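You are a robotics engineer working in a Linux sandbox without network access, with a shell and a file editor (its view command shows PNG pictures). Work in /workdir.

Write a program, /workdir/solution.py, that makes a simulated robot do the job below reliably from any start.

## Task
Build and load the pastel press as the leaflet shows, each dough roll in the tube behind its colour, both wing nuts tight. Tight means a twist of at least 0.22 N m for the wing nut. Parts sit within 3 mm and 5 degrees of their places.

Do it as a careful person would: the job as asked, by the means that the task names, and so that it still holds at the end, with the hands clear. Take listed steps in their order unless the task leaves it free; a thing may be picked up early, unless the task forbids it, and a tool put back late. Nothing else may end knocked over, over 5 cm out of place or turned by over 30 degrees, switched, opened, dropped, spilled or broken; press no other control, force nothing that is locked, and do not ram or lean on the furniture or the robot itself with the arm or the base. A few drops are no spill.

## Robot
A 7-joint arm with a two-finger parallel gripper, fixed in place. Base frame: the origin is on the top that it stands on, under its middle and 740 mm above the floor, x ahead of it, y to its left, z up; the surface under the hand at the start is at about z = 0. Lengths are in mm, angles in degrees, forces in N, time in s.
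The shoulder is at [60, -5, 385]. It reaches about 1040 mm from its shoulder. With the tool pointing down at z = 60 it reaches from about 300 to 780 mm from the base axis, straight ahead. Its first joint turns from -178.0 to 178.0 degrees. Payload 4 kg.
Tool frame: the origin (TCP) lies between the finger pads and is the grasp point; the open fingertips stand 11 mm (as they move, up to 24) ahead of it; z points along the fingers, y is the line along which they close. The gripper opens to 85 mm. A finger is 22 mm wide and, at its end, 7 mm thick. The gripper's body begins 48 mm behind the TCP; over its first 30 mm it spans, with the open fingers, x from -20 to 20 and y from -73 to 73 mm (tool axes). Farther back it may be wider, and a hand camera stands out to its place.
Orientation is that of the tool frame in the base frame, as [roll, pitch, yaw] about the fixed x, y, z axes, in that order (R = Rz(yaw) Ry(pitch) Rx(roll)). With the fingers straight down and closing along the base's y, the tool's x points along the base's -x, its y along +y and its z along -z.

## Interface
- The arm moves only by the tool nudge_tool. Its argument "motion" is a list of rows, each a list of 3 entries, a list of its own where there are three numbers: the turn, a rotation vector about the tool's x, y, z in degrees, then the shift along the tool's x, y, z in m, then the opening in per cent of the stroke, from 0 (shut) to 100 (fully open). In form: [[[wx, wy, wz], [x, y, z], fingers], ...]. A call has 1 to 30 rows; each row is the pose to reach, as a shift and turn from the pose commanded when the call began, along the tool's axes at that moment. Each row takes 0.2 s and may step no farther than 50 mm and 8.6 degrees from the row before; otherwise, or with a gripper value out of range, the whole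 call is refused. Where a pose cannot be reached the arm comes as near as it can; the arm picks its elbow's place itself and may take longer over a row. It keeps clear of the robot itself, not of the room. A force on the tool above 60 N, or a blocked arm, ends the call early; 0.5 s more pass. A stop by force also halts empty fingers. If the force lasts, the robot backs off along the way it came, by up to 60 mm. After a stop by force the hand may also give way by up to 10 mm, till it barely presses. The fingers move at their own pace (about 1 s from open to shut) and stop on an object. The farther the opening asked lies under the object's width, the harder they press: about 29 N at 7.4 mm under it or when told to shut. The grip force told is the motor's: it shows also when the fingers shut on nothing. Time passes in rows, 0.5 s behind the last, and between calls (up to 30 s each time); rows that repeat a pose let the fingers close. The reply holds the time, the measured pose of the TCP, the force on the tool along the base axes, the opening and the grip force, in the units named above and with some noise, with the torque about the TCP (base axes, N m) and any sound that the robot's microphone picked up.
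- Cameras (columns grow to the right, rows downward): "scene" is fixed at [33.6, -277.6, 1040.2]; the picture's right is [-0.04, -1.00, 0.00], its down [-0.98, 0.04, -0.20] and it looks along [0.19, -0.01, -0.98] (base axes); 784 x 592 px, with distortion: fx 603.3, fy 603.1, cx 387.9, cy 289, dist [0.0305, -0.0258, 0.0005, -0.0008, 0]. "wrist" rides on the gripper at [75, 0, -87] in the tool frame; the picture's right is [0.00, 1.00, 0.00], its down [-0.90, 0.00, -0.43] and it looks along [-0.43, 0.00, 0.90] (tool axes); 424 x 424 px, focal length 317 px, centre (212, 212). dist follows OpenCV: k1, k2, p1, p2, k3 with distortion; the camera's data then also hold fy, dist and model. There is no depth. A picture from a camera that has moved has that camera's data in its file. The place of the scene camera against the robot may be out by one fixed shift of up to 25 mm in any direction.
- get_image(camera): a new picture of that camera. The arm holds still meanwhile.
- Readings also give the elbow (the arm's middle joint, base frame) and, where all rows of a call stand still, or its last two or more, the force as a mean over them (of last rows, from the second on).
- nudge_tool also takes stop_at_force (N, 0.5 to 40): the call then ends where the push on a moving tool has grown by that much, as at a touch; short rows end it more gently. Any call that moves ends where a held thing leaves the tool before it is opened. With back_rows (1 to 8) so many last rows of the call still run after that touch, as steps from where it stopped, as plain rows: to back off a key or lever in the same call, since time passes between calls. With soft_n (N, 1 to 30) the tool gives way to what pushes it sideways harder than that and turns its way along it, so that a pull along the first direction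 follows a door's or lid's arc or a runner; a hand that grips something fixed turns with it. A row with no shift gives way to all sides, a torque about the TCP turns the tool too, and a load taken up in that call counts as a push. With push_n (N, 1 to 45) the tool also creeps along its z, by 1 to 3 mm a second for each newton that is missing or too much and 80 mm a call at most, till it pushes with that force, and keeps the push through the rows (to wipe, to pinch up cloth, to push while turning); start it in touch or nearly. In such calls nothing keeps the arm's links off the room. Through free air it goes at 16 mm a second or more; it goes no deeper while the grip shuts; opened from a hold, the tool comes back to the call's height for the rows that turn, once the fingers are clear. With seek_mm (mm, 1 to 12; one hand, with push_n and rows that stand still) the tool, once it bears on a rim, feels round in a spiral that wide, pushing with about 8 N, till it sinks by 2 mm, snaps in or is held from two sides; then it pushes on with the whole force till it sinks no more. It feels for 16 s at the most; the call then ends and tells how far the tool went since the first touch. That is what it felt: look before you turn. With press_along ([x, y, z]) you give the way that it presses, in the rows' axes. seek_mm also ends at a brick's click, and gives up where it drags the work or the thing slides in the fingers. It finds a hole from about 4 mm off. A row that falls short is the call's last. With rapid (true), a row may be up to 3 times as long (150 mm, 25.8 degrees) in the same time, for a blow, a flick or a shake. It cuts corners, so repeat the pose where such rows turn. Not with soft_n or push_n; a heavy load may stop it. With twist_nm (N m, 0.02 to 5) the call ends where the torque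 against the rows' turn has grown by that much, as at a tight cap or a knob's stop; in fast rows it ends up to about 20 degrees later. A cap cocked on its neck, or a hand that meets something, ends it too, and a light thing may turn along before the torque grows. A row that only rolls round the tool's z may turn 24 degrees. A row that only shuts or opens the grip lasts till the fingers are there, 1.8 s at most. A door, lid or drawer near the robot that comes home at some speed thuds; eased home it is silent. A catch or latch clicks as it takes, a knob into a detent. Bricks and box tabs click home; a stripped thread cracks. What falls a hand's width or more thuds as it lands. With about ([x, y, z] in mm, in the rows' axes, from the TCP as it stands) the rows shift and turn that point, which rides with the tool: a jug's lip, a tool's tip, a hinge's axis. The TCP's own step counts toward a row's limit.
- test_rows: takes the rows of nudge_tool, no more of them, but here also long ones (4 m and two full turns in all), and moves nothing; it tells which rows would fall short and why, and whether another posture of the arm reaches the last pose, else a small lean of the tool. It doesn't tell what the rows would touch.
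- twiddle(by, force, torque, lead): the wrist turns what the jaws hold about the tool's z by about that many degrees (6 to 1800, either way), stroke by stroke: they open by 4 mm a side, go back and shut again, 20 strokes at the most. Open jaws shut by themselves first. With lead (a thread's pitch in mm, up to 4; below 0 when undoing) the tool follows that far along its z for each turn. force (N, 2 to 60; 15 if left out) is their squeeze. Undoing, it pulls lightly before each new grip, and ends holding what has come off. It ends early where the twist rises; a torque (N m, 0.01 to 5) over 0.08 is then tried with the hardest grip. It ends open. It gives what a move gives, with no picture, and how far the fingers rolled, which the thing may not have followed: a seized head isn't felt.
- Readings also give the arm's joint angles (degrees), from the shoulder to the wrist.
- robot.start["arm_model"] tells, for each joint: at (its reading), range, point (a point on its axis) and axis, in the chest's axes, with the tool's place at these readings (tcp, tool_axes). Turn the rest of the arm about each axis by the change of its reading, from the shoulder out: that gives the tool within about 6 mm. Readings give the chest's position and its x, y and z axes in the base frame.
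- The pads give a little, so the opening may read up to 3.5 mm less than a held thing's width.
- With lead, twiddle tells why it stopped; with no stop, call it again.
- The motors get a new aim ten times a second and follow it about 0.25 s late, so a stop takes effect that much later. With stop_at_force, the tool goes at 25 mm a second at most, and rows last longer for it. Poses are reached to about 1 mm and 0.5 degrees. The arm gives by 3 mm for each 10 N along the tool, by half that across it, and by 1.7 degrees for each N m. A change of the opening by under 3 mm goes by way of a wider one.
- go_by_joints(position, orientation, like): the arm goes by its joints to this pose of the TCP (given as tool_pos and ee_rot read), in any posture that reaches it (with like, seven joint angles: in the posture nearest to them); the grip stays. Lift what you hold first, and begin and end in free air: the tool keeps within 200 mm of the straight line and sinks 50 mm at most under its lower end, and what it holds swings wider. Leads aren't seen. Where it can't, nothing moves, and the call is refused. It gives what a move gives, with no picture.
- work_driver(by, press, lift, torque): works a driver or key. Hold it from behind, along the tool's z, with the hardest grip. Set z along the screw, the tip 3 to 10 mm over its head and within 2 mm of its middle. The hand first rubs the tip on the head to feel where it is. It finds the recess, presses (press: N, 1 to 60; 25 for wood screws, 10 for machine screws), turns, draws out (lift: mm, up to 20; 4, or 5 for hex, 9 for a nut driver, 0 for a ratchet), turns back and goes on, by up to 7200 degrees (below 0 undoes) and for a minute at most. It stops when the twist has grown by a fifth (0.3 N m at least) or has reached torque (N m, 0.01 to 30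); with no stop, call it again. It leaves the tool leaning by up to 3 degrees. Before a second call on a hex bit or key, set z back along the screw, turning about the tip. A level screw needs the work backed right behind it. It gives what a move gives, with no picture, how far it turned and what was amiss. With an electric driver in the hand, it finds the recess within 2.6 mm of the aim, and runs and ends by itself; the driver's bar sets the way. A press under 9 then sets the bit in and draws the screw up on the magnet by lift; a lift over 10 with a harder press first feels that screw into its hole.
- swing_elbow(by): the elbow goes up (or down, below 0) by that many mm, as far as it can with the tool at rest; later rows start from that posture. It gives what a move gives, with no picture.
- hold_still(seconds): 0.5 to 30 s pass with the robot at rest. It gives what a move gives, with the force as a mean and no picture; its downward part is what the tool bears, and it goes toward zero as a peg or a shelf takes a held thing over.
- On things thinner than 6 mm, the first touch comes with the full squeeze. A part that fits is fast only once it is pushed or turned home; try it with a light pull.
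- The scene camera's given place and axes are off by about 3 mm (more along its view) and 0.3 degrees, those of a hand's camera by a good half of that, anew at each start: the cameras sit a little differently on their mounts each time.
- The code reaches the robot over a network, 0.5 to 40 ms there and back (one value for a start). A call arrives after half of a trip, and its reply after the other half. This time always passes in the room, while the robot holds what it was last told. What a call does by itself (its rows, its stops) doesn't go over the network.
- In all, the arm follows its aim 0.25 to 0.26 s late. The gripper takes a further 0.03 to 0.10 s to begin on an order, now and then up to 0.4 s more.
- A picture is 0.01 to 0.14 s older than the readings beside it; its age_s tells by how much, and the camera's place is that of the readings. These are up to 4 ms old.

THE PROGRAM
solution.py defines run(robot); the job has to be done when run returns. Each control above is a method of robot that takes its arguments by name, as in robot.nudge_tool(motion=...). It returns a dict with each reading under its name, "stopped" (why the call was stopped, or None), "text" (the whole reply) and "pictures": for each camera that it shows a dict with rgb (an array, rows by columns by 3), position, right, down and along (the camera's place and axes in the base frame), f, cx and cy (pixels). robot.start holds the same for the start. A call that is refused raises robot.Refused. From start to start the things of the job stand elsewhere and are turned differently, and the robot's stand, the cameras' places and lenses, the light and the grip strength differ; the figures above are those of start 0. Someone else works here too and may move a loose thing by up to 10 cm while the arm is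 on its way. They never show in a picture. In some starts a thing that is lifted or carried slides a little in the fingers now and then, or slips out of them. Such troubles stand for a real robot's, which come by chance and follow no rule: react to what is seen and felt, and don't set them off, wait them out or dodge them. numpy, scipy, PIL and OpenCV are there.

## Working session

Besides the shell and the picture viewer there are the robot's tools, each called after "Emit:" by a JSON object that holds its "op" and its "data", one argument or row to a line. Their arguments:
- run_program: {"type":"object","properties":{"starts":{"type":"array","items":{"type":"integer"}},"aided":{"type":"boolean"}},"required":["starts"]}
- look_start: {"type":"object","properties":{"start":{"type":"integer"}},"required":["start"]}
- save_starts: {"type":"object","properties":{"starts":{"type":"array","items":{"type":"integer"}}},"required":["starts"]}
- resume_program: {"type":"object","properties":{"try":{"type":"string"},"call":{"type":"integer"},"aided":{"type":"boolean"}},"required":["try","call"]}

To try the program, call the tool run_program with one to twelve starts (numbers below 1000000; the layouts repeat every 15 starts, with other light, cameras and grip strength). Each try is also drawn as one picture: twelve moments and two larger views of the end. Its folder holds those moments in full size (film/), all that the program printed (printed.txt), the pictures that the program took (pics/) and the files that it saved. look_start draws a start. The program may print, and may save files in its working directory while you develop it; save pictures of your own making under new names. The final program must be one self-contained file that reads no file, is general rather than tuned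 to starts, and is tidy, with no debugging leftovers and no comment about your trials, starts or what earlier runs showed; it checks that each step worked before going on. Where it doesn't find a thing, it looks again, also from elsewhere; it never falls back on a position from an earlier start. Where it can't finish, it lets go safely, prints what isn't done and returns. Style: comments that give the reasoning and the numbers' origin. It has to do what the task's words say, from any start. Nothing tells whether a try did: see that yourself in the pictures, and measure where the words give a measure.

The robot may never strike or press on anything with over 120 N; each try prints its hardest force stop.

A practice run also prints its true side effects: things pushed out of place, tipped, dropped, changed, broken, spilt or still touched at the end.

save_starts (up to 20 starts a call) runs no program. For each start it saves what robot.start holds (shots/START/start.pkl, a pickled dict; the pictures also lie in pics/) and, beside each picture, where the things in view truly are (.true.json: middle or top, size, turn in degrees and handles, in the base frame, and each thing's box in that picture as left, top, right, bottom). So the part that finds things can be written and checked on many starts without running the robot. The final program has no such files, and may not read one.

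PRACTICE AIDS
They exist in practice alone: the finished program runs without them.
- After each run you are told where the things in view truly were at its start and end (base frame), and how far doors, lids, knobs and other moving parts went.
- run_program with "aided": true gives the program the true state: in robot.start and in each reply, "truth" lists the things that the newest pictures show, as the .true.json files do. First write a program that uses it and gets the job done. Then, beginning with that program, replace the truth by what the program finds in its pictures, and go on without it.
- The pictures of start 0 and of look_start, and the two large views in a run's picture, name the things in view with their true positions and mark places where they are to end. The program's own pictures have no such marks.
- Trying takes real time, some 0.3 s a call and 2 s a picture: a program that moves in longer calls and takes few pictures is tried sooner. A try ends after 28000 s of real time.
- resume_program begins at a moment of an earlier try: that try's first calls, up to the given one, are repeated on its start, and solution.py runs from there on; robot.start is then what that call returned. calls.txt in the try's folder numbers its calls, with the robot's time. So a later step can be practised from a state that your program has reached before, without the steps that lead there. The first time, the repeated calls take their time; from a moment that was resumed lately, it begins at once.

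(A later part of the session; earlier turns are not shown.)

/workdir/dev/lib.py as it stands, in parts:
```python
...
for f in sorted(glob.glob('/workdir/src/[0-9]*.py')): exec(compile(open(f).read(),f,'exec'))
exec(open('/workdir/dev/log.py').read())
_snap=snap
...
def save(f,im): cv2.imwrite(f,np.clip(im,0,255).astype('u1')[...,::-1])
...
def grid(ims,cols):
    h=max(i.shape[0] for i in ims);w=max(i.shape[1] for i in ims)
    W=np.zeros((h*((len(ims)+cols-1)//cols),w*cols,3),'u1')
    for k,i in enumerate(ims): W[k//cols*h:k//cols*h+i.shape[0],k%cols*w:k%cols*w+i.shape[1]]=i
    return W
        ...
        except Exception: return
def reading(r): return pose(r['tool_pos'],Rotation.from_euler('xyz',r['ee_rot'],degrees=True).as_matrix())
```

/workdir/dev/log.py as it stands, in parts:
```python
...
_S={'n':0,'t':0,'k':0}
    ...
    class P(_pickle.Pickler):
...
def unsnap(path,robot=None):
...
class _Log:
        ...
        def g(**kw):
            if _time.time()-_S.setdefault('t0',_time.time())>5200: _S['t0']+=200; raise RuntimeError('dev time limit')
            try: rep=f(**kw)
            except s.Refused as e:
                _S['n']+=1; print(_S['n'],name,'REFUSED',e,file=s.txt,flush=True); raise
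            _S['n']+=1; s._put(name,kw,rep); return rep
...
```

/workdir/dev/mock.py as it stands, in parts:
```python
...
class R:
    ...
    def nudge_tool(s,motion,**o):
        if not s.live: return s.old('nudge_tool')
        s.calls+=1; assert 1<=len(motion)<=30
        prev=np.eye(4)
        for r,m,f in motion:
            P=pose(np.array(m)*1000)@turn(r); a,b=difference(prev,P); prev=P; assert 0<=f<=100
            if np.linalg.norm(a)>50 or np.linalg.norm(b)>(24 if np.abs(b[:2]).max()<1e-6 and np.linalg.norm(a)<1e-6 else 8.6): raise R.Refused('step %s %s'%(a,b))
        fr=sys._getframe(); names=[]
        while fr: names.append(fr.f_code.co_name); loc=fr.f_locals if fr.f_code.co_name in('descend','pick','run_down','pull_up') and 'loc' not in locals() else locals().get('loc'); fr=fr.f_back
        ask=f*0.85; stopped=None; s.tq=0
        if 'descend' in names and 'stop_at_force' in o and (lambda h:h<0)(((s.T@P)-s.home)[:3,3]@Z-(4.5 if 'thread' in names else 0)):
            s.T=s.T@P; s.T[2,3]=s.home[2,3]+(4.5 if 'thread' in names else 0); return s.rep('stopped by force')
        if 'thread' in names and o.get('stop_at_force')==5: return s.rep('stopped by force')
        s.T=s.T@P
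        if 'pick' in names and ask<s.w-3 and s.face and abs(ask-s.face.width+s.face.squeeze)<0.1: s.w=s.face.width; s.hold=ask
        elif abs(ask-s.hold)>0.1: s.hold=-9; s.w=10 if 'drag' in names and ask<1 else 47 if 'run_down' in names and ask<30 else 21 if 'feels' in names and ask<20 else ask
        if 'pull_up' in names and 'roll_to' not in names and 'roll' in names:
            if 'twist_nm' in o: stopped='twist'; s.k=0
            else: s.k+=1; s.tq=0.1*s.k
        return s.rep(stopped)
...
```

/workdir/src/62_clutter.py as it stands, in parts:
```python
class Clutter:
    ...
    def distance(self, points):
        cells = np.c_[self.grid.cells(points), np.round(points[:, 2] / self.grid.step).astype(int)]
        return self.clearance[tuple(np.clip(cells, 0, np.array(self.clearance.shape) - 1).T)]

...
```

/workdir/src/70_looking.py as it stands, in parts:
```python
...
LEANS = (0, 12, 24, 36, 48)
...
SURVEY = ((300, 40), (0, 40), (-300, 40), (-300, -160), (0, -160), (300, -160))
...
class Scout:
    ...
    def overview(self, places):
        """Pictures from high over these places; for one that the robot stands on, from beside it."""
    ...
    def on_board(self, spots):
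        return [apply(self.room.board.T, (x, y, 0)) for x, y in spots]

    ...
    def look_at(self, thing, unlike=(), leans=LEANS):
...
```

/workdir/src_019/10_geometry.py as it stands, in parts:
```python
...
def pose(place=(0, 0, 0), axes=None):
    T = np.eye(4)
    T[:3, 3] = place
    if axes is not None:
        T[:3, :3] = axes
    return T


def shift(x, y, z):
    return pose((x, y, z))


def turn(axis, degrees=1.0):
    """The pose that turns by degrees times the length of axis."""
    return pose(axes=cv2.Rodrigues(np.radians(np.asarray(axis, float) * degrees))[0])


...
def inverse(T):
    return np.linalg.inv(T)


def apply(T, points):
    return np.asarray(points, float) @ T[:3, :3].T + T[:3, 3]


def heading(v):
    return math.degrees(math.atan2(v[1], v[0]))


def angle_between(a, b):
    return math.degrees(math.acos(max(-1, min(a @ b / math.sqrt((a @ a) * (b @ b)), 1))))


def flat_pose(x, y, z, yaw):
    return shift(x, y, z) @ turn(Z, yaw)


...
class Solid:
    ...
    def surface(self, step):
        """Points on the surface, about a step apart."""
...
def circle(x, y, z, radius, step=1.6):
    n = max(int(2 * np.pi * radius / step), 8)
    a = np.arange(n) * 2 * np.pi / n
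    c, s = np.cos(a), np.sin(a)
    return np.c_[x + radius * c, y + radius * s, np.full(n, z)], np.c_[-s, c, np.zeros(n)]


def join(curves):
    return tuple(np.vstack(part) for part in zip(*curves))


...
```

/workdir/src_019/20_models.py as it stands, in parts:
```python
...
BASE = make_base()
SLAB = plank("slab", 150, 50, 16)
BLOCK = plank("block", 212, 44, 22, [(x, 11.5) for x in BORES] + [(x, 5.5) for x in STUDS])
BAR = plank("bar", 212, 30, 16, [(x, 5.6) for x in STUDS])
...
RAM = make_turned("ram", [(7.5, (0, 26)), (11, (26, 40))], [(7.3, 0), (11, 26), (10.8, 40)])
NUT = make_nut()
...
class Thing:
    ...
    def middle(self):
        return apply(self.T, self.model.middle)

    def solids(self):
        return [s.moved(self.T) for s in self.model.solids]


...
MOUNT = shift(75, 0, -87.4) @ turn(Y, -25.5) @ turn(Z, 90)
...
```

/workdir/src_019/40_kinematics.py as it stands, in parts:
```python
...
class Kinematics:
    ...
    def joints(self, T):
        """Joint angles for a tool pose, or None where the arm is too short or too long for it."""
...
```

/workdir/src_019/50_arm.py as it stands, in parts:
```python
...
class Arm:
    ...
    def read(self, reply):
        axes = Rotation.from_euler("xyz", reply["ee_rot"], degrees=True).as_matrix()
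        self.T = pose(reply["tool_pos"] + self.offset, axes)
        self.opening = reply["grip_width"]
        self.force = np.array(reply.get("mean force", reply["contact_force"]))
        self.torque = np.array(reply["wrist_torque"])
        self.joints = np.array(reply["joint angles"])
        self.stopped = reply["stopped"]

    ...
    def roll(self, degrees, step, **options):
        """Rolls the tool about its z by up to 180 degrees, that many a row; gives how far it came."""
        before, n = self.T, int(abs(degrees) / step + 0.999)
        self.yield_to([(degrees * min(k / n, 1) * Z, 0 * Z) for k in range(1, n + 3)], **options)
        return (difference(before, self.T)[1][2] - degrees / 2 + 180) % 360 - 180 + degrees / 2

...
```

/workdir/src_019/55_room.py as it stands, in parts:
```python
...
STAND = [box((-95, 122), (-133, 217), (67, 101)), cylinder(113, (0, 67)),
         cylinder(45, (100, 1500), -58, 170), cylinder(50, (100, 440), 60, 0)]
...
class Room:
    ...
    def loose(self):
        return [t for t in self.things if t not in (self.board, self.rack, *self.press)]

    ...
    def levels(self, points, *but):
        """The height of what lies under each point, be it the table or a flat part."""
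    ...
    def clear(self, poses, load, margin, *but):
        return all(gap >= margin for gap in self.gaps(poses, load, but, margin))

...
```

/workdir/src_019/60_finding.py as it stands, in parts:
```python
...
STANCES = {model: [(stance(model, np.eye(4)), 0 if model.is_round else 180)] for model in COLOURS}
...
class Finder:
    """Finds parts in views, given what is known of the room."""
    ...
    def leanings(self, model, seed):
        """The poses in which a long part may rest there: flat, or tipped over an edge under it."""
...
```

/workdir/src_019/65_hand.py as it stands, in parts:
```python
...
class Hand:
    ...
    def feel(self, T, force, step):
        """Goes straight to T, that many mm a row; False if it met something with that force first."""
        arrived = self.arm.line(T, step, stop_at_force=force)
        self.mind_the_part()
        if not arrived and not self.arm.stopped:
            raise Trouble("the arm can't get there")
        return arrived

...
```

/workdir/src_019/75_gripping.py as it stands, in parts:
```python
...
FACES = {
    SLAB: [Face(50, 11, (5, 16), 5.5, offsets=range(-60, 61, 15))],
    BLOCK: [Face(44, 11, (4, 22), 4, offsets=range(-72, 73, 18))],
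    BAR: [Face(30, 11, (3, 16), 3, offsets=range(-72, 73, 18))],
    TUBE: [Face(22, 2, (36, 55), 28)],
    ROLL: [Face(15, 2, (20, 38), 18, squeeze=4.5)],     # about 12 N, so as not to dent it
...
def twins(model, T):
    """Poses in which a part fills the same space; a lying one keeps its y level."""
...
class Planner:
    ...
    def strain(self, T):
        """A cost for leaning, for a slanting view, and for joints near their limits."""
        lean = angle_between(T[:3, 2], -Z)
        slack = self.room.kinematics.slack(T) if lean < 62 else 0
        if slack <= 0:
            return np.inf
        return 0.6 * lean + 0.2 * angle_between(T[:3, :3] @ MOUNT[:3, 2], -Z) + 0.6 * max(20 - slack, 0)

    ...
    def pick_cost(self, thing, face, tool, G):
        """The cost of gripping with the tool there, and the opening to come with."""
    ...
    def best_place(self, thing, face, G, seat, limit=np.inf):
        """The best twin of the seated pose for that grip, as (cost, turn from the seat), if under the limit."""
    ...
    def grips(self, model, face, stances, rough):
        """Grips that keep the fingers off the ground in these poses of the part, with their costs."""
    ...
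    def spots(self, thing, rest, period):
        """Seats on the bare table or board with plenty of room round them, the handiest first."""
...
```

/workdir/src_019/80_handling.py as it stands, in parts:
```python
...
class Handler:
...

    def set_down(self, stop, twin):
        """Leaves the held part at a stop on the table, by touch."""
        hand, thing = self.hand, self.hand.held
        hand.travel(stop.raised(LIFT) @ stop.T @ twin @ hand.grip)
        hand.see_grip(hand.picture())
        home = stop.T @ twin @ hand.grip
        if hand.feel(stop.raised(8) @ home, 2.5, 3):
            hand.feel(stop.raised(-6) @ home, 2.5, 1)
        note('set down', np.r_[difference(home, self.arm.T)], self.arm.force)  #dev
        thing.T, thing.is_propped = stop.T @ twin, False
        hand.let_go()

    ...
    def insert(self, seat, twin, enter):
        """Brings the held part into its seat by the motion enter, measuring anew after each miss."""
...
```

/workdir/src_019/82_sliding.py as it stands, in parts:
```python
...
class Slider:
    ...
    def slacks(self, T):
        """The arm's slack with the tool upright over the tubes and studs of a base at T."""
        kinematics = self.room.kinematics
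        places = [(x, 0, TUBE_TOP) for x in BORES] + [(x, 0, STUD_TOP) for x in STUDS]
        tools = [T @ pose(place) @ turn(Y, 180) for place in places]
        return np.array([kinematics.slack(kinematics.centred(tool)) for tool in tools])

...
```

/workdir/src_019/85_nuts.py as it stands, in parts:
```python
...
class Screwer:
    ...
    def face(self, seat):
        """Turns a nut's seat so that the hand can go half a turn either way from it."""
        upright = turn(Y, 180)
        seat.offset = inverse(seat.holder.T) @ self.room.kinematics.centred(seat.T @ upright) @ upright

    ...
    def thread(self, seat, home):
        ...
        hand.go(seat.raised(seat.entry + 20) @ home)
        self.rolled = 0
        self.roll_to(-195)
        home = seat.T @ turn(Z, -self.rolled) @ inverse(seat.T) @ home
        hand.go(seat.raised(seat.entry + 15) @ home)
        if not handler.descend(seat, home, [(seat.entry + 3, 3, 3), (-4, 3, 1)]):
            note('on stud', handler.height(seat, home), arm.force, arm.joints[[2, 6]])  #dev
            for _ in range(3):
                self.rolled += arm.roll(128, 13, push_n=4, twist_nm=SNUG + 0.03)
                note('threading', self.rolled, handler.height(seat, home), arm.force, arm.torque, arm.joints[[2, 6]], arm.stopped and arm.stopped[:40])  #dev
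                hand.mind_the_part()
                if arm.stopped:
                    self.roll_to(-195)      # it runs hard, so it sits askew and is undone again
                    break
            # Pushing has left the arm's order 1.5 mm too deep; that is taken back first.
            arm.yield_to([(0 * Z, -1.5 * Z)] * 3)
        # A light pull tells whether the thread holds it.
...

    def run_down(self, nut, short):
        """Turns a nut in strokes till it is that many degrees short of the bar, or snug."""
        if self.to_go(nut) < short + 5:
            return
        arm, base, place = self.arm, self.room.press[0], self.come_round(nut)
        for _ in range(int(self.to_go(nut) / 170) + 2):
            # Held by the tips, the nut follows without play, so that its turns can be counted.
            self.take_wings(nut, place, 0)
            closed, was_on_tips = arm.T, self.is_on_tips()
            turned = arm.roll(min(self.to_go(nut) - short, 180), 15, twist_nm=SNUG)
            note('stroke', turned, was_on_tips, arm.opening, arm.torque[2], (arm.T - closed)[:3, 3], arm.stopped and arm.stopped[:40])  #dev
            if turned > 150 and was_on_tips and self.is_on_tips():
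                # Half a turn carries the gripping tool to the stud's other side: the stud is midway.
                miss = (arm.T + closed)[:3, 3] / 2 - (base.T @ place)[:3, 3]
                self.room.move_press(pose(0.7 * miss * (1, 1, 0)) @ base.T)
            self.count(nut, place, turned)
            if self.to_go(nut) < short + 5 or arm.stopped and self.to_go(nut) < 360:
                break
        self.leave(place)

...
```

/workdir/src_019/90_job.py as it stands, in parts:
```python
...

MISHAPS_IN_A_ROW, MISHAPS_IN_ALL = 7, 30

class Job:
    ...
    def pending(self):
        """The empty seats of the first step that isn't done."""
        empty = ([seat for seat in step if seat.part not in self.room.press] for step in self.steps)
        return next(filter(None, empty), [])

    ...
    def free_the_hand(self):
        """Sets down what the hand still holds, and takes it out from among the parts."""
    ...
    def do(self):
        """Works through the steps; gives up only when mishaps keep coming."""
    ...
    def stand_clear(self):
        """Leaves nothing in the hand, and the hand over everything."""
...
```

```bash
cd /workdir && cat > dev/stress.py <<'E'
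# stress.py seed0 seed1 : random placements, blind kinematic robot, eyes that believe everything
import sys,time; sys.path.insert(0,'/workdir/dev')
import lib
from lib import *
G=vars(lib)
RUNS=['019_start60','019_start61','019_start63','019_start64','019_start69','019_start72','019_start74','019_start67','018_start50','018_start53','018_start55','018_start56','018_start58']
LOG=[]
def note(*a):
    if a[0] in ('TROUBLE','--','dragged','cramped'): LOG.append(' '.join(str('%.1f'%x if isinstance(x,float) else x).replace('\n','') for x in a))
G['note']=note
class R:
    class Refused(Exception): pass
    def rep(s,stopped=None):
        q=job.arm.kinematics.joints(s.T)
        return {'tool_pos':s.T[:3,3]-job.arm.offset,'ee_rot':Rotation.from_matrix(s.T[:3,:3]).as_euler('xyz',degrees=True),'grip_width':s.w,'contact_force':[0,0,0],'wrist_torque':[0,0,s.tq],'joint angles':q if q is not None else np.zeros(7),'stopped':stopped}
    def go_by_joints(s,position,orientation,like):
        s.T=pose(position+job.arm.offset,Rotation.from_euler('xyz',orientation,degrees=True).as_matrix()); return s.rep()
    def nudge_tool(s,motion,**o):
        s.calls+=1; r,m,f=motion[-1]; P=pose(np.array(m)*1000)@turn(r)
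        fr=sys._getframe(); names=[]
        while fr: names.append(fr.f_code.co_name); fr=fr.f_back
        ask=f*0.85; stopped=None; s.tq=0
        if 'descend' in names and 'stop_at_force' in o and ((s.T@P)-s.home)[:3,3]@Z-(4.5 if 'thread' in names else 0)<0:
            s.T=s.T@P; s.T[2,3]=s.home[2,3]+(4.5 if 'thread' in names else 0); return s.rep('stopped by force')
        if 'thread' in names and o.get('stop_at_force')==5: return s.rep('stopped by force')
        if 'set_down' in names and o.get('stop_at_force')==2.5 and (s.T@P)[2,3]<s.T[2,3] and s.T[2,3]-(s.T@P)[2,3]<15:
            s.T=shift(0,0,6)@s.T@P; return s.rep('stopped by force')
        s.T=s.T@P
        if 'pick' in names and ask<s.w-3 and s.face and abs(ask-s.face.width+s.face.squeeze)<0.1: s.w=s.face.width; s.hold=ask
        elif abs(ask-s.hold)>0.1: s.hold=-9; s.w=10 if 'drag' in names and ask<1 else 47 if 'run_down' in names and ask<30 else 21 if 'feels' in names and ask<20 else ask
        if 'pull_up' in names and 'roll_to' not in names and 'roll' in names:
            if 'twist_nm' in o: stopped='twist'; s.k=0
            else: s.k+=1; s.tq=0.1*s.k
        return s.rep(stopped)
class V:
    def __init__(s,T): s.eye=(T@MOUNT)[:3,3]
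Hand.picture=lambda s:V(s.arm.T)
Finder.refine=lambda *a,**k:0.8; Hand.see_grip=lambda *a,**k:True; Scout.see_press=lambda *a:True
G['fit']=lambda views,model,T,*a,**k:T
Scout.shows_roll=lambda s,roll:bool(s.look_at(roll,leans=(17,21) if roll.colour=='white' else (0,6,12,17,21))) and not s.__dict__.get('blind')
Scout.shows_seated=lambda s,part,sides:bool(s.look_at(part,[],(24,12,36,48) if part.model.is_round else LEANS))
def settle(room,finder,t):
    seed=flat_pose(*t.T[:2,3],0,heading(t.T[:3,0])); keep=room.things; room.things=[room.board,room.rack]
    T=finder.leanings(t.model,seed)[0]; room.things=keep; return T
Scout.fit_press=lambda s,v,T:(settle(s.room,s.finder,s.room.press[0]),0.9)
Scout.doubt=lambda s,t:None
def recover(s):
    s.free_the_hand(); s.scout.overview(s.scout.on_board(SURVEY))
Job.recover=recover
_pick=Handler.pick
def pick(s,t,g): r.face=g.face; return _pick(s,t,g)
Handler.pick=pick
_d=Handler.descend
def descend(s,seat,home,st): r.home=home; return _d(s,seat,home,st)
Handler.descend=descend
G['MISHAPS_IN_A_ROW']=1
def scatter(job,rng):
    room=job.room; B=room.board.T; loose=room.loose(); base=room.press[0]
    movers=[base]+[t for t in loose if t.model in (SLAB,BLOCK,BAR,RAM,NUT)]
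    room.things=[t for t in room.things if t not in movers]
    HOME={BASE:(0,-45),SLAB:(-250,-80),BLOCK:(-255,0),BAR:(-250,70)}
    for t in movers:
        for k in range(3000):
            m=t.model; rest=STANCES[m][0][0]; yaw=rng.uniform(-180,180)
            if m in HOME:
                x,y=HOME[m]
                if k>0 or rng.random()<(0.8 if m is BASE else 0.45):
                    a=rng.uniform(0,7); d=rng.uniform(40,220); x+=d*np.cos(a); y+=d*np.sin(a)
                else: yaw=0
            elif m is RAM:
                x,y=rng.uniform(-115,440),rng.uniform(-270,180); rest=STANCES[m][rng.choice(3,p=(0.7,0.12,0.18))][0]
            else: x,y=rng.uniform(-135,160),rng.uniform(-20,100)
            t.T=B@flat_pose(x,y,0,yaw); t.T[2,3]=0; t.T=t.T@rest
            out=np.hypot(*t.middle[:2])
            if not (260<out<(620 if m is BASE else 830)) and not (m in HOME and yaw==0): continue
            pts=apply(t.T,m.surface); lv=room.levels(pts)
            if m.radius>40:
                if lv.max()>9: continue
                t.T=settle(room,job.scout.finder,t)
                if t.T[2,2]<0.99: continue
            else:
                if np.ptp(lv)>0.5 or lv.max()>9: continue
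                t.T=shift(0,0,lv.mean())@t.T
            pts=apply(t.T,m.surface)
            if room.clutter.distance(pts).min()<25 or apply(inverse(B),pts)[:,1].max()>200: continue
            if min(s.distance(pts).min() for s in STAND+room.solids(room.board))<(8 if yaw==0 else 20): continue
            break
        else: return False
        room.things.append(t)
    return True
for seed in range(int(sys.argv[1]),int(sys.argv[2])):
    rng=np.random.default_rng(seed); run=RUNS[seed%len(RUNS)]
    while True:
        r=R(); job,_=unsnap(sorted(glob.glob('/workdir/runs/%s/snap*_step.pkl'%run))[1],r)
        if scatter(job,rng): break
    r.T=job.arm.T; r.w=85; r.tq=0; r.hold=-9; r.face=None; r.k=0; r.calls=0
    start=[(str(t),t.middle[:2].round().tolist(),round(heading(t.T[:3,0])),round(t.T[2,2],1)) for t in job.room.things if t.model in (BASE,SLAB,BLOCK,BAR,RAM,NUT)]
    LOG.clear(); t0=time.time()
    def keep(tag,extra):
        if tag!='step':
            import os; os.makedirs('/workdir/dev/st',exist_ok=True); os.chdir('/workdir/dev/st'); _S['n']=seed; lib._snap(tag,extra)
    G['snap']=keep
    import io,contextlib
    try:
        with contextlib.redirect_stdout(io.StringIO()): job.do(); job.stand_clear()
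    except Exception as e: LOG.append('TROUBLE CRASH '+_tb.format_exc())
    bad=[l for l in LOG if 'TROUBLE' in l]
    print(seed,run,'OK' if job.tight else 'FAIL','%.0fs'%(time.time()-t0),r.calls,'drags',sum('dragged' in l for l in LOG),'detours',sum(' False ' in l for l in LOG if l[0]=='-'),bad[:2],flush=True)
    if not job.tight: print('    base',start[0],'now',job.room.press[0].middle.round(),[s for s in start if s[0] in bad[-1]],[l[:120] for l in LOG if 'cramped' in l][-1:],flush=True)
E
export OMP_NUM_THREADS=1 OPENBLAS_NUM_THREADS=1; (timeout 550 python3 dev/stress.py 0 100 > /tmp/st0.txt 2>&1 &) ; timeout 550 python3 dev/stress.py 100 200 > /tmp/st1.txt 2>&1; cat /tmp/st0.txt /tmp/st1.txt | cut -c1-330
```

```text
0 019_start60 OK 50s 496 drags 0 detours 3 []
1 019_start61 OK 72s 508 drags 0 detours 4 []
2 019_start63 OK 82s 517 drags 0 detours 5 []
3 019_start64 OK 67s 518 drags 2 detours 3 []
4 019_start69 OK 44s 474 drags 0 detours 1 []
5 019_start72 OK 142s 492 drags 0 detours 3 []
Traceback (most recent call last):
  File "/workdir/dev/stress.py", line 105, in <module>
    with contextlib.redirect_stdout(io.StringIO()): job.do(); job.stand_clear()
                                                    ~~~~~~^^
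  File "/workdir/src/90_job.py", line 136, in do
    self.go_on()
    ~~~~~~~~~~^^
  File "/workdir/src/90_job.py", line 102, in go_on
    return self.put_one_in()
           ~~~~~~~~~~~~~~~^^
  File "/workdir/src/90_job.py", line 69, in put_one_in
    thing, grip, seat = self.choose()
                        ~~~~~~~~~~~^^
  File "/workdir/src/90_job.py", line 61, in choose
    snap('nogrip', thing.T)  #dev
    ~~~~^^^^^^^^^^^^^^^^^^^
  File "/workdir/dev/stress.py", line 101, in keep
    import os; os.makedirs('/workdir/dev/st',exist_ok=True); os.chdir('/workdir/dev/st'); _S['n']=seed; lib._snap(tag,extra)
                                                                                          ^^
NameError: name '_S' is not defined. Did you mean: '_d'?

During handling of the above exception, another exception occurred:

Traceback (most recent call last):
  File "/workdir/dev/stress.py", line 106, in <module>
    except Exception as e: LOG.append('TROUBLE CRASH '+_tb.format_exc())
                                                       ^^^
NameError: name '_tb' is not defined
100 018_start53 OK 56s 486 drags 0 detours 2 []
101 018_start55 OK 64s 481 drags 0 detours 2 []
102 018_start56 OK 74s 514 drags 3 detours 2 []
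103 018_start58 OK 60s 481 drags 0 detours 2 []
104 019_start60 OK 53s 510 drags 0 detours 4 []
105 019_start61 OK 75s 507 drags 0 detours 4 []
106 019_start63 OK 71s 495 drags 0 detours 3 []
107 019_start64 OK 70s 511 drags 0 detours 4 []
```

```bash
cd /workdir && sed -i "s/^G=vars(lib)$/G=vars(lib); _S=lib._S; _tb=lib._tb/" dev/stress.py && export OMP_NUM_THREADS=1 OPENBLAS_NUM_THREADS=1; (timeout 2400 python3 dev/stress.py 6 100 > /tmp/st0.txt 2>&1 &) ; timeout 2400 python3 dev/stress.py 108 200 > /tmp/st1.txt 2>&1; echo done
```

```text
Still running in the background as job /tmp/bash_jobs.1000/0158f21c19a4 (pid 8951).
```

```bash
cat /tmp/st0.txt /tmp/st1.txt | grep -c " OK "; cat /tmp/st0.txt /tmp/st1.txt | grep -v " OK .*\[\]$" | cut -c1-400
```

```text
57
6 019_start74 FAIL 69s 254 drags 1 detours 2 ["TROUBLE the ram can't be gripped where it is ", "TROUBLE the ram can't be gripped where it is "]
    base ('base', [341.0, 46.0], -31, np.float64(1.0)) now [351.  51.  77.] [('ram', [497.0, -364.0], 156, np.float64(-1.0)), ('ram', [415.0, -419.0], -135, np.float64(1.0)), ('ram', [709.0, -277.0], -101, np.float64(1.0)), ('ram', [654.0, -95.0], -37, np.float64(0.1))] ['cramped [ 4.55 16.4  29.73 44.32 -0.63 54.39] None']
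19 019_start74 FAIL 62s 235 drags 1 detours 1 ["TROUBLE the ram can't be gripped where it is ", "TROUBLE the ram can't be gripped where it is "]
    base ('base', [365.0, -59.0], -45, np.float64(1.0)) now [380. -64.  77.] [('ram', [336.0, -324.0], -25, np.float64(1.0)), ('ram', [690.0, -317.0], -146, np.float64(0.1)), ('ram', [548.0, -400.0], -159, np.float64(1.0)), ('ram', [769.0, -258.0], 165, np.float64(1.0))] ['cramped [ 7.97 23.39 39.72 56.9  -1.73 61.46] (-92.0, array([20.,  0.,  0.]))']
32 019_start74 FAIL 61s 303 drags 3 detours 0 ["TROUBLE the wing nut can't be gripped where it is ", "TROUBLE the wing nut can't be gripped where it is "]
    base ('base', [338.0, 36.0], -167, np.float64(1.0)) now [397.  35.  77.] [('wing nut', [422.0, -43.0], -153, np.float64(1.0)), ('wing nut', [529.0, -35.0], -142, np.float64(1.0))] ['cramped [51.13 41.63 24.59  8.33 50.16 -2.45] (-92.0, array([22.98, 19.28,  0.  ]))']
37 018_start56 FAIL 60s 224 drags 0 detours 1 ["TROUBLE the ram can't be gripped where it is ", "TROUBLE the ram can't be gripped where it is "]
    base ('base', [130.0, -366.0], 36, np.float64(1.0)) now [ 130. -366.   76.] [('ram', [332.0, -365.0], -29, np.float64(1.0)), ('ram', [42.0, -745.0], -98, np.float64(-1.0)), ('ram', [404.0, -707.0], 115, np.float64(1.0)), ('ram', [296.0, -770.0], 57, np.float64(1.0))] []
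109 019_start72 FAIL 10s 7 drags 0 detours 0 ["TROUBLE the slab can't be gripped where it is ", "TROUBLE the slab can't be gripped where it is "]
    base ('base', [300.0, 216.0], 0, np.float64(1.0)) now [300. 216.  77.] [('slab', [50.0, 182.0], 0, np.float64(1.0))] []
114 018_start55 FAIL 91s 286 drags 2 detours 1 ["TROUBLE the wing nut can't be gripped where it is ", "TROUBLE the wing nut can't be gripped where it is "]
    base ('base', [178.0, 241.0], 80, np.float64(1.0)) now [193. 253.  78.] [('wing nut', [337.0, 263.0], 28, np.float64(1.0)), ('wing nut', [271.0, 250.0], 55, np.float64(1.0))] ['cramped [ -9.3    8.77  27.15  27.84 -21.6   27.14] None']
131 019_start61 FAIL 70s 238 drags 1 detours 1 ["TROUBLE the ram can't be gripped where it is ", "TROUBLE the ram can't be gripped where it is "]
    base ('base', [335.0, -80.0], 8, np.float64(1.0)) now [362. -89.  78.] [('ram', [383.0, -229.0], -66, np.float64(1.0)), ('ram', [550.0, -476.0], 140, np.float64(1.0)), ('ram', [489.0, -39.0], -89, np.float64(0.1)), ('ram', [464.0, -300.0], -50, np.float64(1.0))] ['cramped [10.36 25.62 41.82 58.69  0.79 57.58] None']
135 019_start72 FAIL 73s 321 drags 3 detours 1 ["TROUBLE the wing nut can't be gripped where it is ", "TROUBLE the wing nut can't be gripped where it is "]
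    base ('base', [267.0, 130.0], 172, np.float64(1.0)) now [324. 149.  77.] [('wing nut', [229.0, 250.0], -76, np.float64(1.0)), ('wing nut', [406.0, 298.0], 140, np.float64(1.0))] ['cramped [44.35 35.38 19.28  4.14 45.49 -5.05] None']
```

```bash
cd /workdir && pkill -f stress.py; ls dev/st; cat > dev/why.py <<'E'
import sys,time; sys.path.insert(0,'/workdir/dev')
from lib import *
def top(job,T):
    room=job.room; im=np.full((330,330,3),255,'u1'); c=T[:2,3]
    px=lambda p:(np.c_[c[1]-p[:,1],c[0]-p[:,0]]*0.7+165).astype(int)
    g=room.clutter.grid.places[room.clutter.clearance[:,:,2]<0]
    def dots(p,col):
        for q in px(p): cv2.circle(im,tuple(map(int,q)),1,col,-1)
    dots(g,(255,200,200))
    for s in STAND: dots(s.surface(12),(150,150,150))
    for t in room.things:
        col=(230,200,150) if t in (room.board,room.rack) else (0,120,0) if t in room.press else (255,0,0) if np.allclose(t.T,T) else (0,0,255)
        if t in (room.board,room.rack): dots(apply(t.T,t.model.points),col)
        else: dots(apply(t.T,t.model.surface),col)
    return im
ims=[]
for n in sys.argv[1:]:
    job,T=unsnap('/workdir/dev/st/snap%04d_nogrip.pkl'%int(n)); P=job.planner
    t=[t for t in job.room.loose() if np.allclose(t.T,T)][0]; seat=job.pending()[0]
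    picks=[]
    for k,face in enumerate(FACES[t.model]):
        for cost,G in P.grips(t.model,face,(t.T,),True):
            for U in twins(t.model,t.T):
                if P.strain(U@G)<np.inf and P.pick_cost(t,face,U@G,G)[1]: picks.append((k,round(angle_between((U@G)[:3,2],-Z))))
    face=FACES[t.model][0]
    places=[round(angle_between(G[:3,2],-Z)) for c,G in P.grips(t.model,face,(seat.T,),False) if P.best_place(t,face,G,seat)[1] is not None and (t.model is not NUT or G[2,2]<-0.9999)]
    print(n,t,t.middle.round(),'up %.1f'%t.T[2,2],'picks',len(picks),sorted(set(picks))[:9],'places',sorted(set(places)),'pending',len(job.pending()),'spots',[len(list(P.spots(t,*s))) for s in STANCES[t.model]],'slacks',job.slider.slacks(job.room.press[0].T).round())
    im=top(job,T); cv2.putText(im,n,(3,14),0,0.5,(0,0,0)); ims.append(np.pad(im,((1,1),(1,1),(0,0))))
while len(ims)%4: ims.append(0*ims[0])
save('/workdir/v/a.png',np.vstack([np.hstack(ims[i:i+4]) for i in range(0,len(ims),4)]))
E
python3 dev/why.py 6 19 32 37 109 114 131 135
```

```text
snap0006_nogrip.pkl
snap0019_nogrip.pkl
snap0032_nogrip.pkl
snap0037_nogrip.pkl
snap0109_nogrip.pkl
snap0114_nogrip.pkl
snap0131_nogrip.pkl
snap0135_nogrip.pkl
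6 ram [654. -95.  10.] up 0.1 picks 0 [] places [0, 10, 20, 30, 38, 45] pending 1 spots [5, 5, 60] slacks [ 5. 16. 30. 44. -1. 54.]
19 ram [ 690. -317.   10.] up 0.1 picks 0 [] places [0, 10, 20, 30, 38, 45] pending 1 spots [5, 5, 60] slacks [18. 32. 48. 61.  9. 62.]
32 wing nut [422. -43.  20.] up 1.0 picks 0 [] places [0] pending 1 spots [30] slacks [50. 51. 38. 21. 49. 10.]
37 ram [  42. -745.   20.] up -1.0 picks 117 [(0, 30), (0, 40), (0, 50), (0, 60), (1, 30), (1, 40), (1, 50), (1, 60)] places [0, 10, 20, 30, 38, 45] pending 1 spots [5, 5, 60] slacks [61. 65. 60. 52. 56. 49.]
109 slab [ 50. 182.  16.] up 1.0 picks 0 [] places [0, 8, 16, 24] pending 1 spots [14] slacks [18. 31. 38. 40. 10. 41.]
114 wing nut [271. 250.  20.] up 1.0 picks 9 [(1, 0), (1, 8), (1, 16), (1, 24), (1, 32), (1, 40), (1, 48)] places [] pending 2 spots [27] slacks [ -9.   9.  27.  28. -22.  27.]
131 ram [489. -39.  18.] up 0.1 picks 0 [] places [0, 10, 20, 30, 38, 45] pending 1 spots [5, 5, 60] slacks [10. 26. 42. 59.  1. 58.]
135 wing nut [229. 250.  20.] up 1.0 picks 27 [(0, 0), (0, 8), (0, 16), (0, 24), (0, 32), (0, 40), (1, 0), (1, 8), (1, 16)] places [] pending 1 spots [26] slacks [44. 35. 19.  4. 45. -5.]
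```

View /workdir/v/a.png

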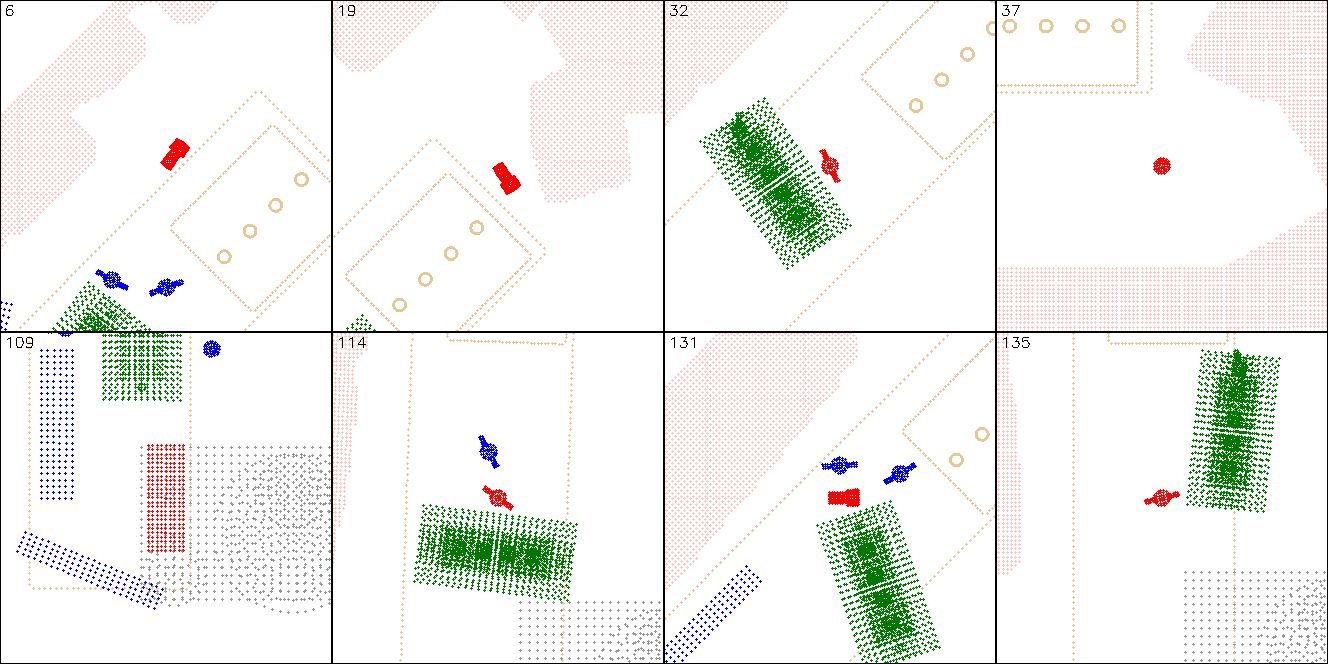

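```bash
cd /workdir && sed -n 99,123p src/60_finding.py && sed -n 185,304p src/60_finding.py
```

```text
def colour_match(views, thing, others):
    """How well the part's colour fills its outline and stays within it, up to 1."""
    fill, spill = [], []
    for view in views:
        own = view.cover(thing.solids())
        if own.any():
            likeness = view.likeness(colours_of(thing))
            pixels = np.argwhere(cv2.erode(own, np.ones((3, 3))))
            pixels = pixels[::len(pixels) // 600 + 1]
            far = view.eye + 2000 * view.ray(pixels[:, ::-1])
            front = np.max([solid.crossing(far, view.eye) for solid in thing.solids()], 0)
            fill.append(likeness[tuple(pixels[view.sees(far + front[:, None] * (view.eye - far), others)].T)])
            ring = cv2.dilate(own, np.ones((13, 13))) > cv2.dilate(own, np.ones((5, 5)))
            ring &= cv2.dilate(view.cover(view.hand + others), np.ones((3, 3))) == 0
            # Round a part there is table or wood, unlike round the drawings on the leaflets.
            spill.append(np.maximum(likeness, 0.5 * (1 - view.likeness(GROUND)))[ring])
    if not fill:
        return 0.0
    fill, spill = (np.concatenate(part).sum() / (sum(map(len, part)) + 10) for part in (fill, spill))
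    # The base is the table's colour.
    return fill - (0 if thing.model is BASE else spill)


class Finder:
    """Finds parts in views, given what is known of the room."""
    def score(self, views, thing):
        others = self.others(thing)
        edges = support(views, thing.model, thing.T, others + self.room.rack_top(thing))[0]
        return edges * np.sqrt(max(colour_match(views, thing, others), 0))

    def seeds(self, views, model, colours, grid, count):
        """Rough level poses where these colours lie in the model's shape."""
        hidden = [cv2.dilate(v.cover(v.hand + self.others(None)), np.ones((5, 5))) for v in views]
        if model is BASE:
            label, chips = (grid.pool(views, hidden, c, PLATE_TOP + 5)[0] for c in (DOUGH, DOUGH[:3]))
            labels = grid.match([(label, LABEL, 0.6, -0.6), (chips, LABEL, 1, -1.5)], range(0, 180, 3), count)
            return [T @ turn(Z, flip) @ shift(0, -CHIP_Y, 0) for T in labels for flip in (0, 180)]
        ground, seen = grid.pool(views, hidden, GROUND, BOARD_TOP)
        if model.radius > 40:
            picture, body = grid.pool(views, hidden, colours, model.size[2])[0], model.solids[0]
            return grid.match([(picture, body, 1, -1), (seen - ground, body, 0, -0.4)], range(0, 180, 3), count)
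        # Whichever way a small part rests on the table, board or rack, one of these heights cuts it.
        picture = np.max([grid.pool(views, hidden, colours, z)[0] for z in (12, 20, 30)], 0)
        disc = cylinder(10, (-1, 1))
        spots = grid.match([(picture, disc, 1, -0.7), (seen - ground, disc, 0, -0.6)], [0], count)
        if model in (TUBE, ROLL):
            holes = [self.room.rack.T @ shift(x, RACK_ROWS[model.name], -BOARD_TOP) for x in RACK_COLUMNS]
            spots += [T for T in holes if grid.holds(T[:3, 3])]
        return spots

    def blots(self, views, model, colour, grid, count):
        """Things of that model and colour, put wherever the views agree on its colour, on the press too."""
        thing, heights = Thing(model, None, colour), np.arange(12, TUBE_TOP + 12, 9)
        hidden = [cv2.dilate(v.cover(v.hand + self.confusing(thing)), np.ones((3, 3))) for v in views]
        layers = np.array([grid.pool(views, hidden, colours_of(thing), z)[0] for z in heights])
        layers[heights > 50] *= np.linalg.norm(grid.places - self.room.press[0].T[:3, 3], axis=2) < 130
        ground, seen = grid.pool(views, hidden, GROUND, BOARD_TOP)
        body, yaws = (model.solids[0], range(0, 180, 6)) if model.radius > 40 else (cylinder(9, (-1, 1)), [0])
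        for T in grid.match([(layers.max(0), body, 1, -0.7), (seen - ground, body, 0, -0.6)], yaws, count):
            row, column = np.maximum(grid.cells(T[:3, 3]) - 2, 0)
            # One view alone agrees with itself at any height; then the lowest is taken.
            z = heights[np.argmax(layers[:, row:row + 5, column:column + 5].mean((1, 2)) - 0.001 * heights)]
            yield Thing(model, shift(0, 0, z) @ T @ pose(-model.middle), colour)

    def confusing(self, thing):
        """The solids whose colours might pass for a fallen thing's: all but the plain ones it may lie on."""
        base = self.room.press[0]
        plain = [t for t in self.room.things if t.model in (BOARD, RACK, BASE, BLOCK) and t.model is not thing.model]
        label = LABEL.moved(base.T @ shift(0, CHIP_Y, PLATE_TOP))
        return STAND + self.room.solids(thing, *plain) + base.solids()[-2:] + [label]

    @staticmethod
    def colour_maps(views, colours, hiding):
        """For each view: 2 where it shows these colours, 0 where it shows the ground, 0.6 where it is hidden."""
        hidden = [cv2.dilate(v.cover(v.hand + hiding), np.ones((3, 3))) for v in views]
        # A part's shaded sides may have lost their colour, but they aren't table or wood either.
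        return [np.where(mask, 0.6, v.likeness(colours) + 1 - v.likeness(GROUND)) for v, mask in zip(views, hidden)]

    def centred(self, views, maps, model, seed, rest, yaws):
        """The pose near the seed at which a small part, resting like that, is fullest of its colour."""
        offsets = np.array([(x, y, 0) for x in range(-14, 15, 2) for y in range(-14, 15, 2)])
        start = self.rested(Thing(model, seed @ rest))[0]
        # A nut's sides mirror what it lies on; only its top looks like steel.
        points = NUT_TOP if model is NUT else model.surface[::len(model.surface) // 90 + 1]
        best = -1, start
        for yaw in yaws:
            T = moved_about(start, seed[:3, 3], np.r_[0, 0, 0, 0, 0, yaw])
            pixels = [v.project(apply(T, points) + offsets[:, None]) for v in views]
            fill = sum(np.where(v.inside(p), v.sample(p, m), 0.6).mean(1) for v, p, m in zip(views, pixels, maps))
            if fill.max() > best[0]:
                best = fill.max(), pose(offsets[fill.argmax()]) @ T
        return best[1]

    def slants(self, views, thing):
        """Rough poses of a thing that may lie any way, the best first: its outlines are slid over its colour."""
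        model, middle = thing.model, thing.middle
        offsets, windows = np.array(list(product(range(-20, 21, 2), repeat=3))), []
        for view, picture in zip(views, self.colour_maps(views, colours_of(thing), self.confusing(thing))):
            centre, scale = view.project(middle), view.focal[0] / np.linalg.norm(middle - view.eye)
            side, wider = (2 * int((model.radius + more) * scale) + 1 for more in (3, 35))
            picture = cv2.getRectSubPix(picture - 0.6, (wider, wider), tuple(centre))
            windows.append((view, tuple(centre), side, picture, view.project(middle + offsets) - centre + wider // 2))
        # A flat part comes down on its face, if not level; only a ram has two different ends.
        steepest, poses = 180 if model is RAM else 90 if model.is_round else 30, []
        for yaw, tilt in product(range(0, 360, 15), range(0, steepest + 1, 15)):
            T, covered = pose(middle) @ turn(Z, yaw) @ turn(Y, tilt) @ pose(-model.middle), 0
            for view, centre, side, picture, pixels in windows:
                outline = view.cover([solid.moved(T) for solid in model.solids]).astype(np.float32)
                covered += view.sample(pixels, cv2.filter2D(picture, -1, cv2.getRectSubPix(outline, (side, side), centre)))
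            poses.append((covered.max(), pose(offsets[covered.argmax()]) @ T))
        return [T for _, T in sorted(poses, key=lambda entry: -entry[0])]

    def refine_freely(self, views, thing):
        """Like refine, but the thing counts as propped if it fits clearly better at some slant."""
        best, tried = (self.refine(views, thing), thing.T, thing.is_propped), []
        for T in self.slants(views, thing):
            length = T[:3, 2 if thing.model.is_round else 0]
            if len(tried) < 8 and all(angle_between(length, other) > 12 for other in tried):
                tried.append(length)
                thing.T, thing.is_propped = T, True
                score = self.refine(views, thing, (7, 5, 3, 2, 1.5, 1.5)) - 0.08
                best = max(best, (score, thing.T, True), key=lambda entry: entry[0])
        score, thing.T, thing.is_propped = best
        return score

    def candidates(self, views, model, colour, grid, count):
        """Things of that model and colour as the views show them, with their scores, the best first."""
        colours, found = colours_of(Thing(model, None, colour)), []
        for seed in self.seeds(views, model, colours, grid, count):
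            showing = self.facing(views, Thing(model, seed))
            if not showing:
                continue
            if model.radius > 40:
                poses = self.leanings(model, seed)
            else:
                maps = self.colour_maps(showing, colours, self.others(None))
                # A lying ram's outline is nearly as full with its ends swapped, so each half turn gives a pose.
                poses = [self.centred(showing, maps, model, seed, rest, range(period or 1)[half:half + 180:12])
                         for rest, period in STANCES[model] for half in range(0, period or 1, 180)]
            things = [Thing(model, T, colour) for T in poses]
            tried = [(self.refine(showing, thing, (7, 5, 3, 2, 1.5, 1.5)), thing) for thing in things]
            score, thing = max(tried, key=lambda entry: entry[0])
            # A chance likeness seldom falls on one of the rack's holes, but an empty one is as black as a ram.
            found.append((score * (1.7 if model is not RAM and self.room.in_rack(thing) else 1), thing))
        return sorted(found, key=lambda entry: -entry[0])
```

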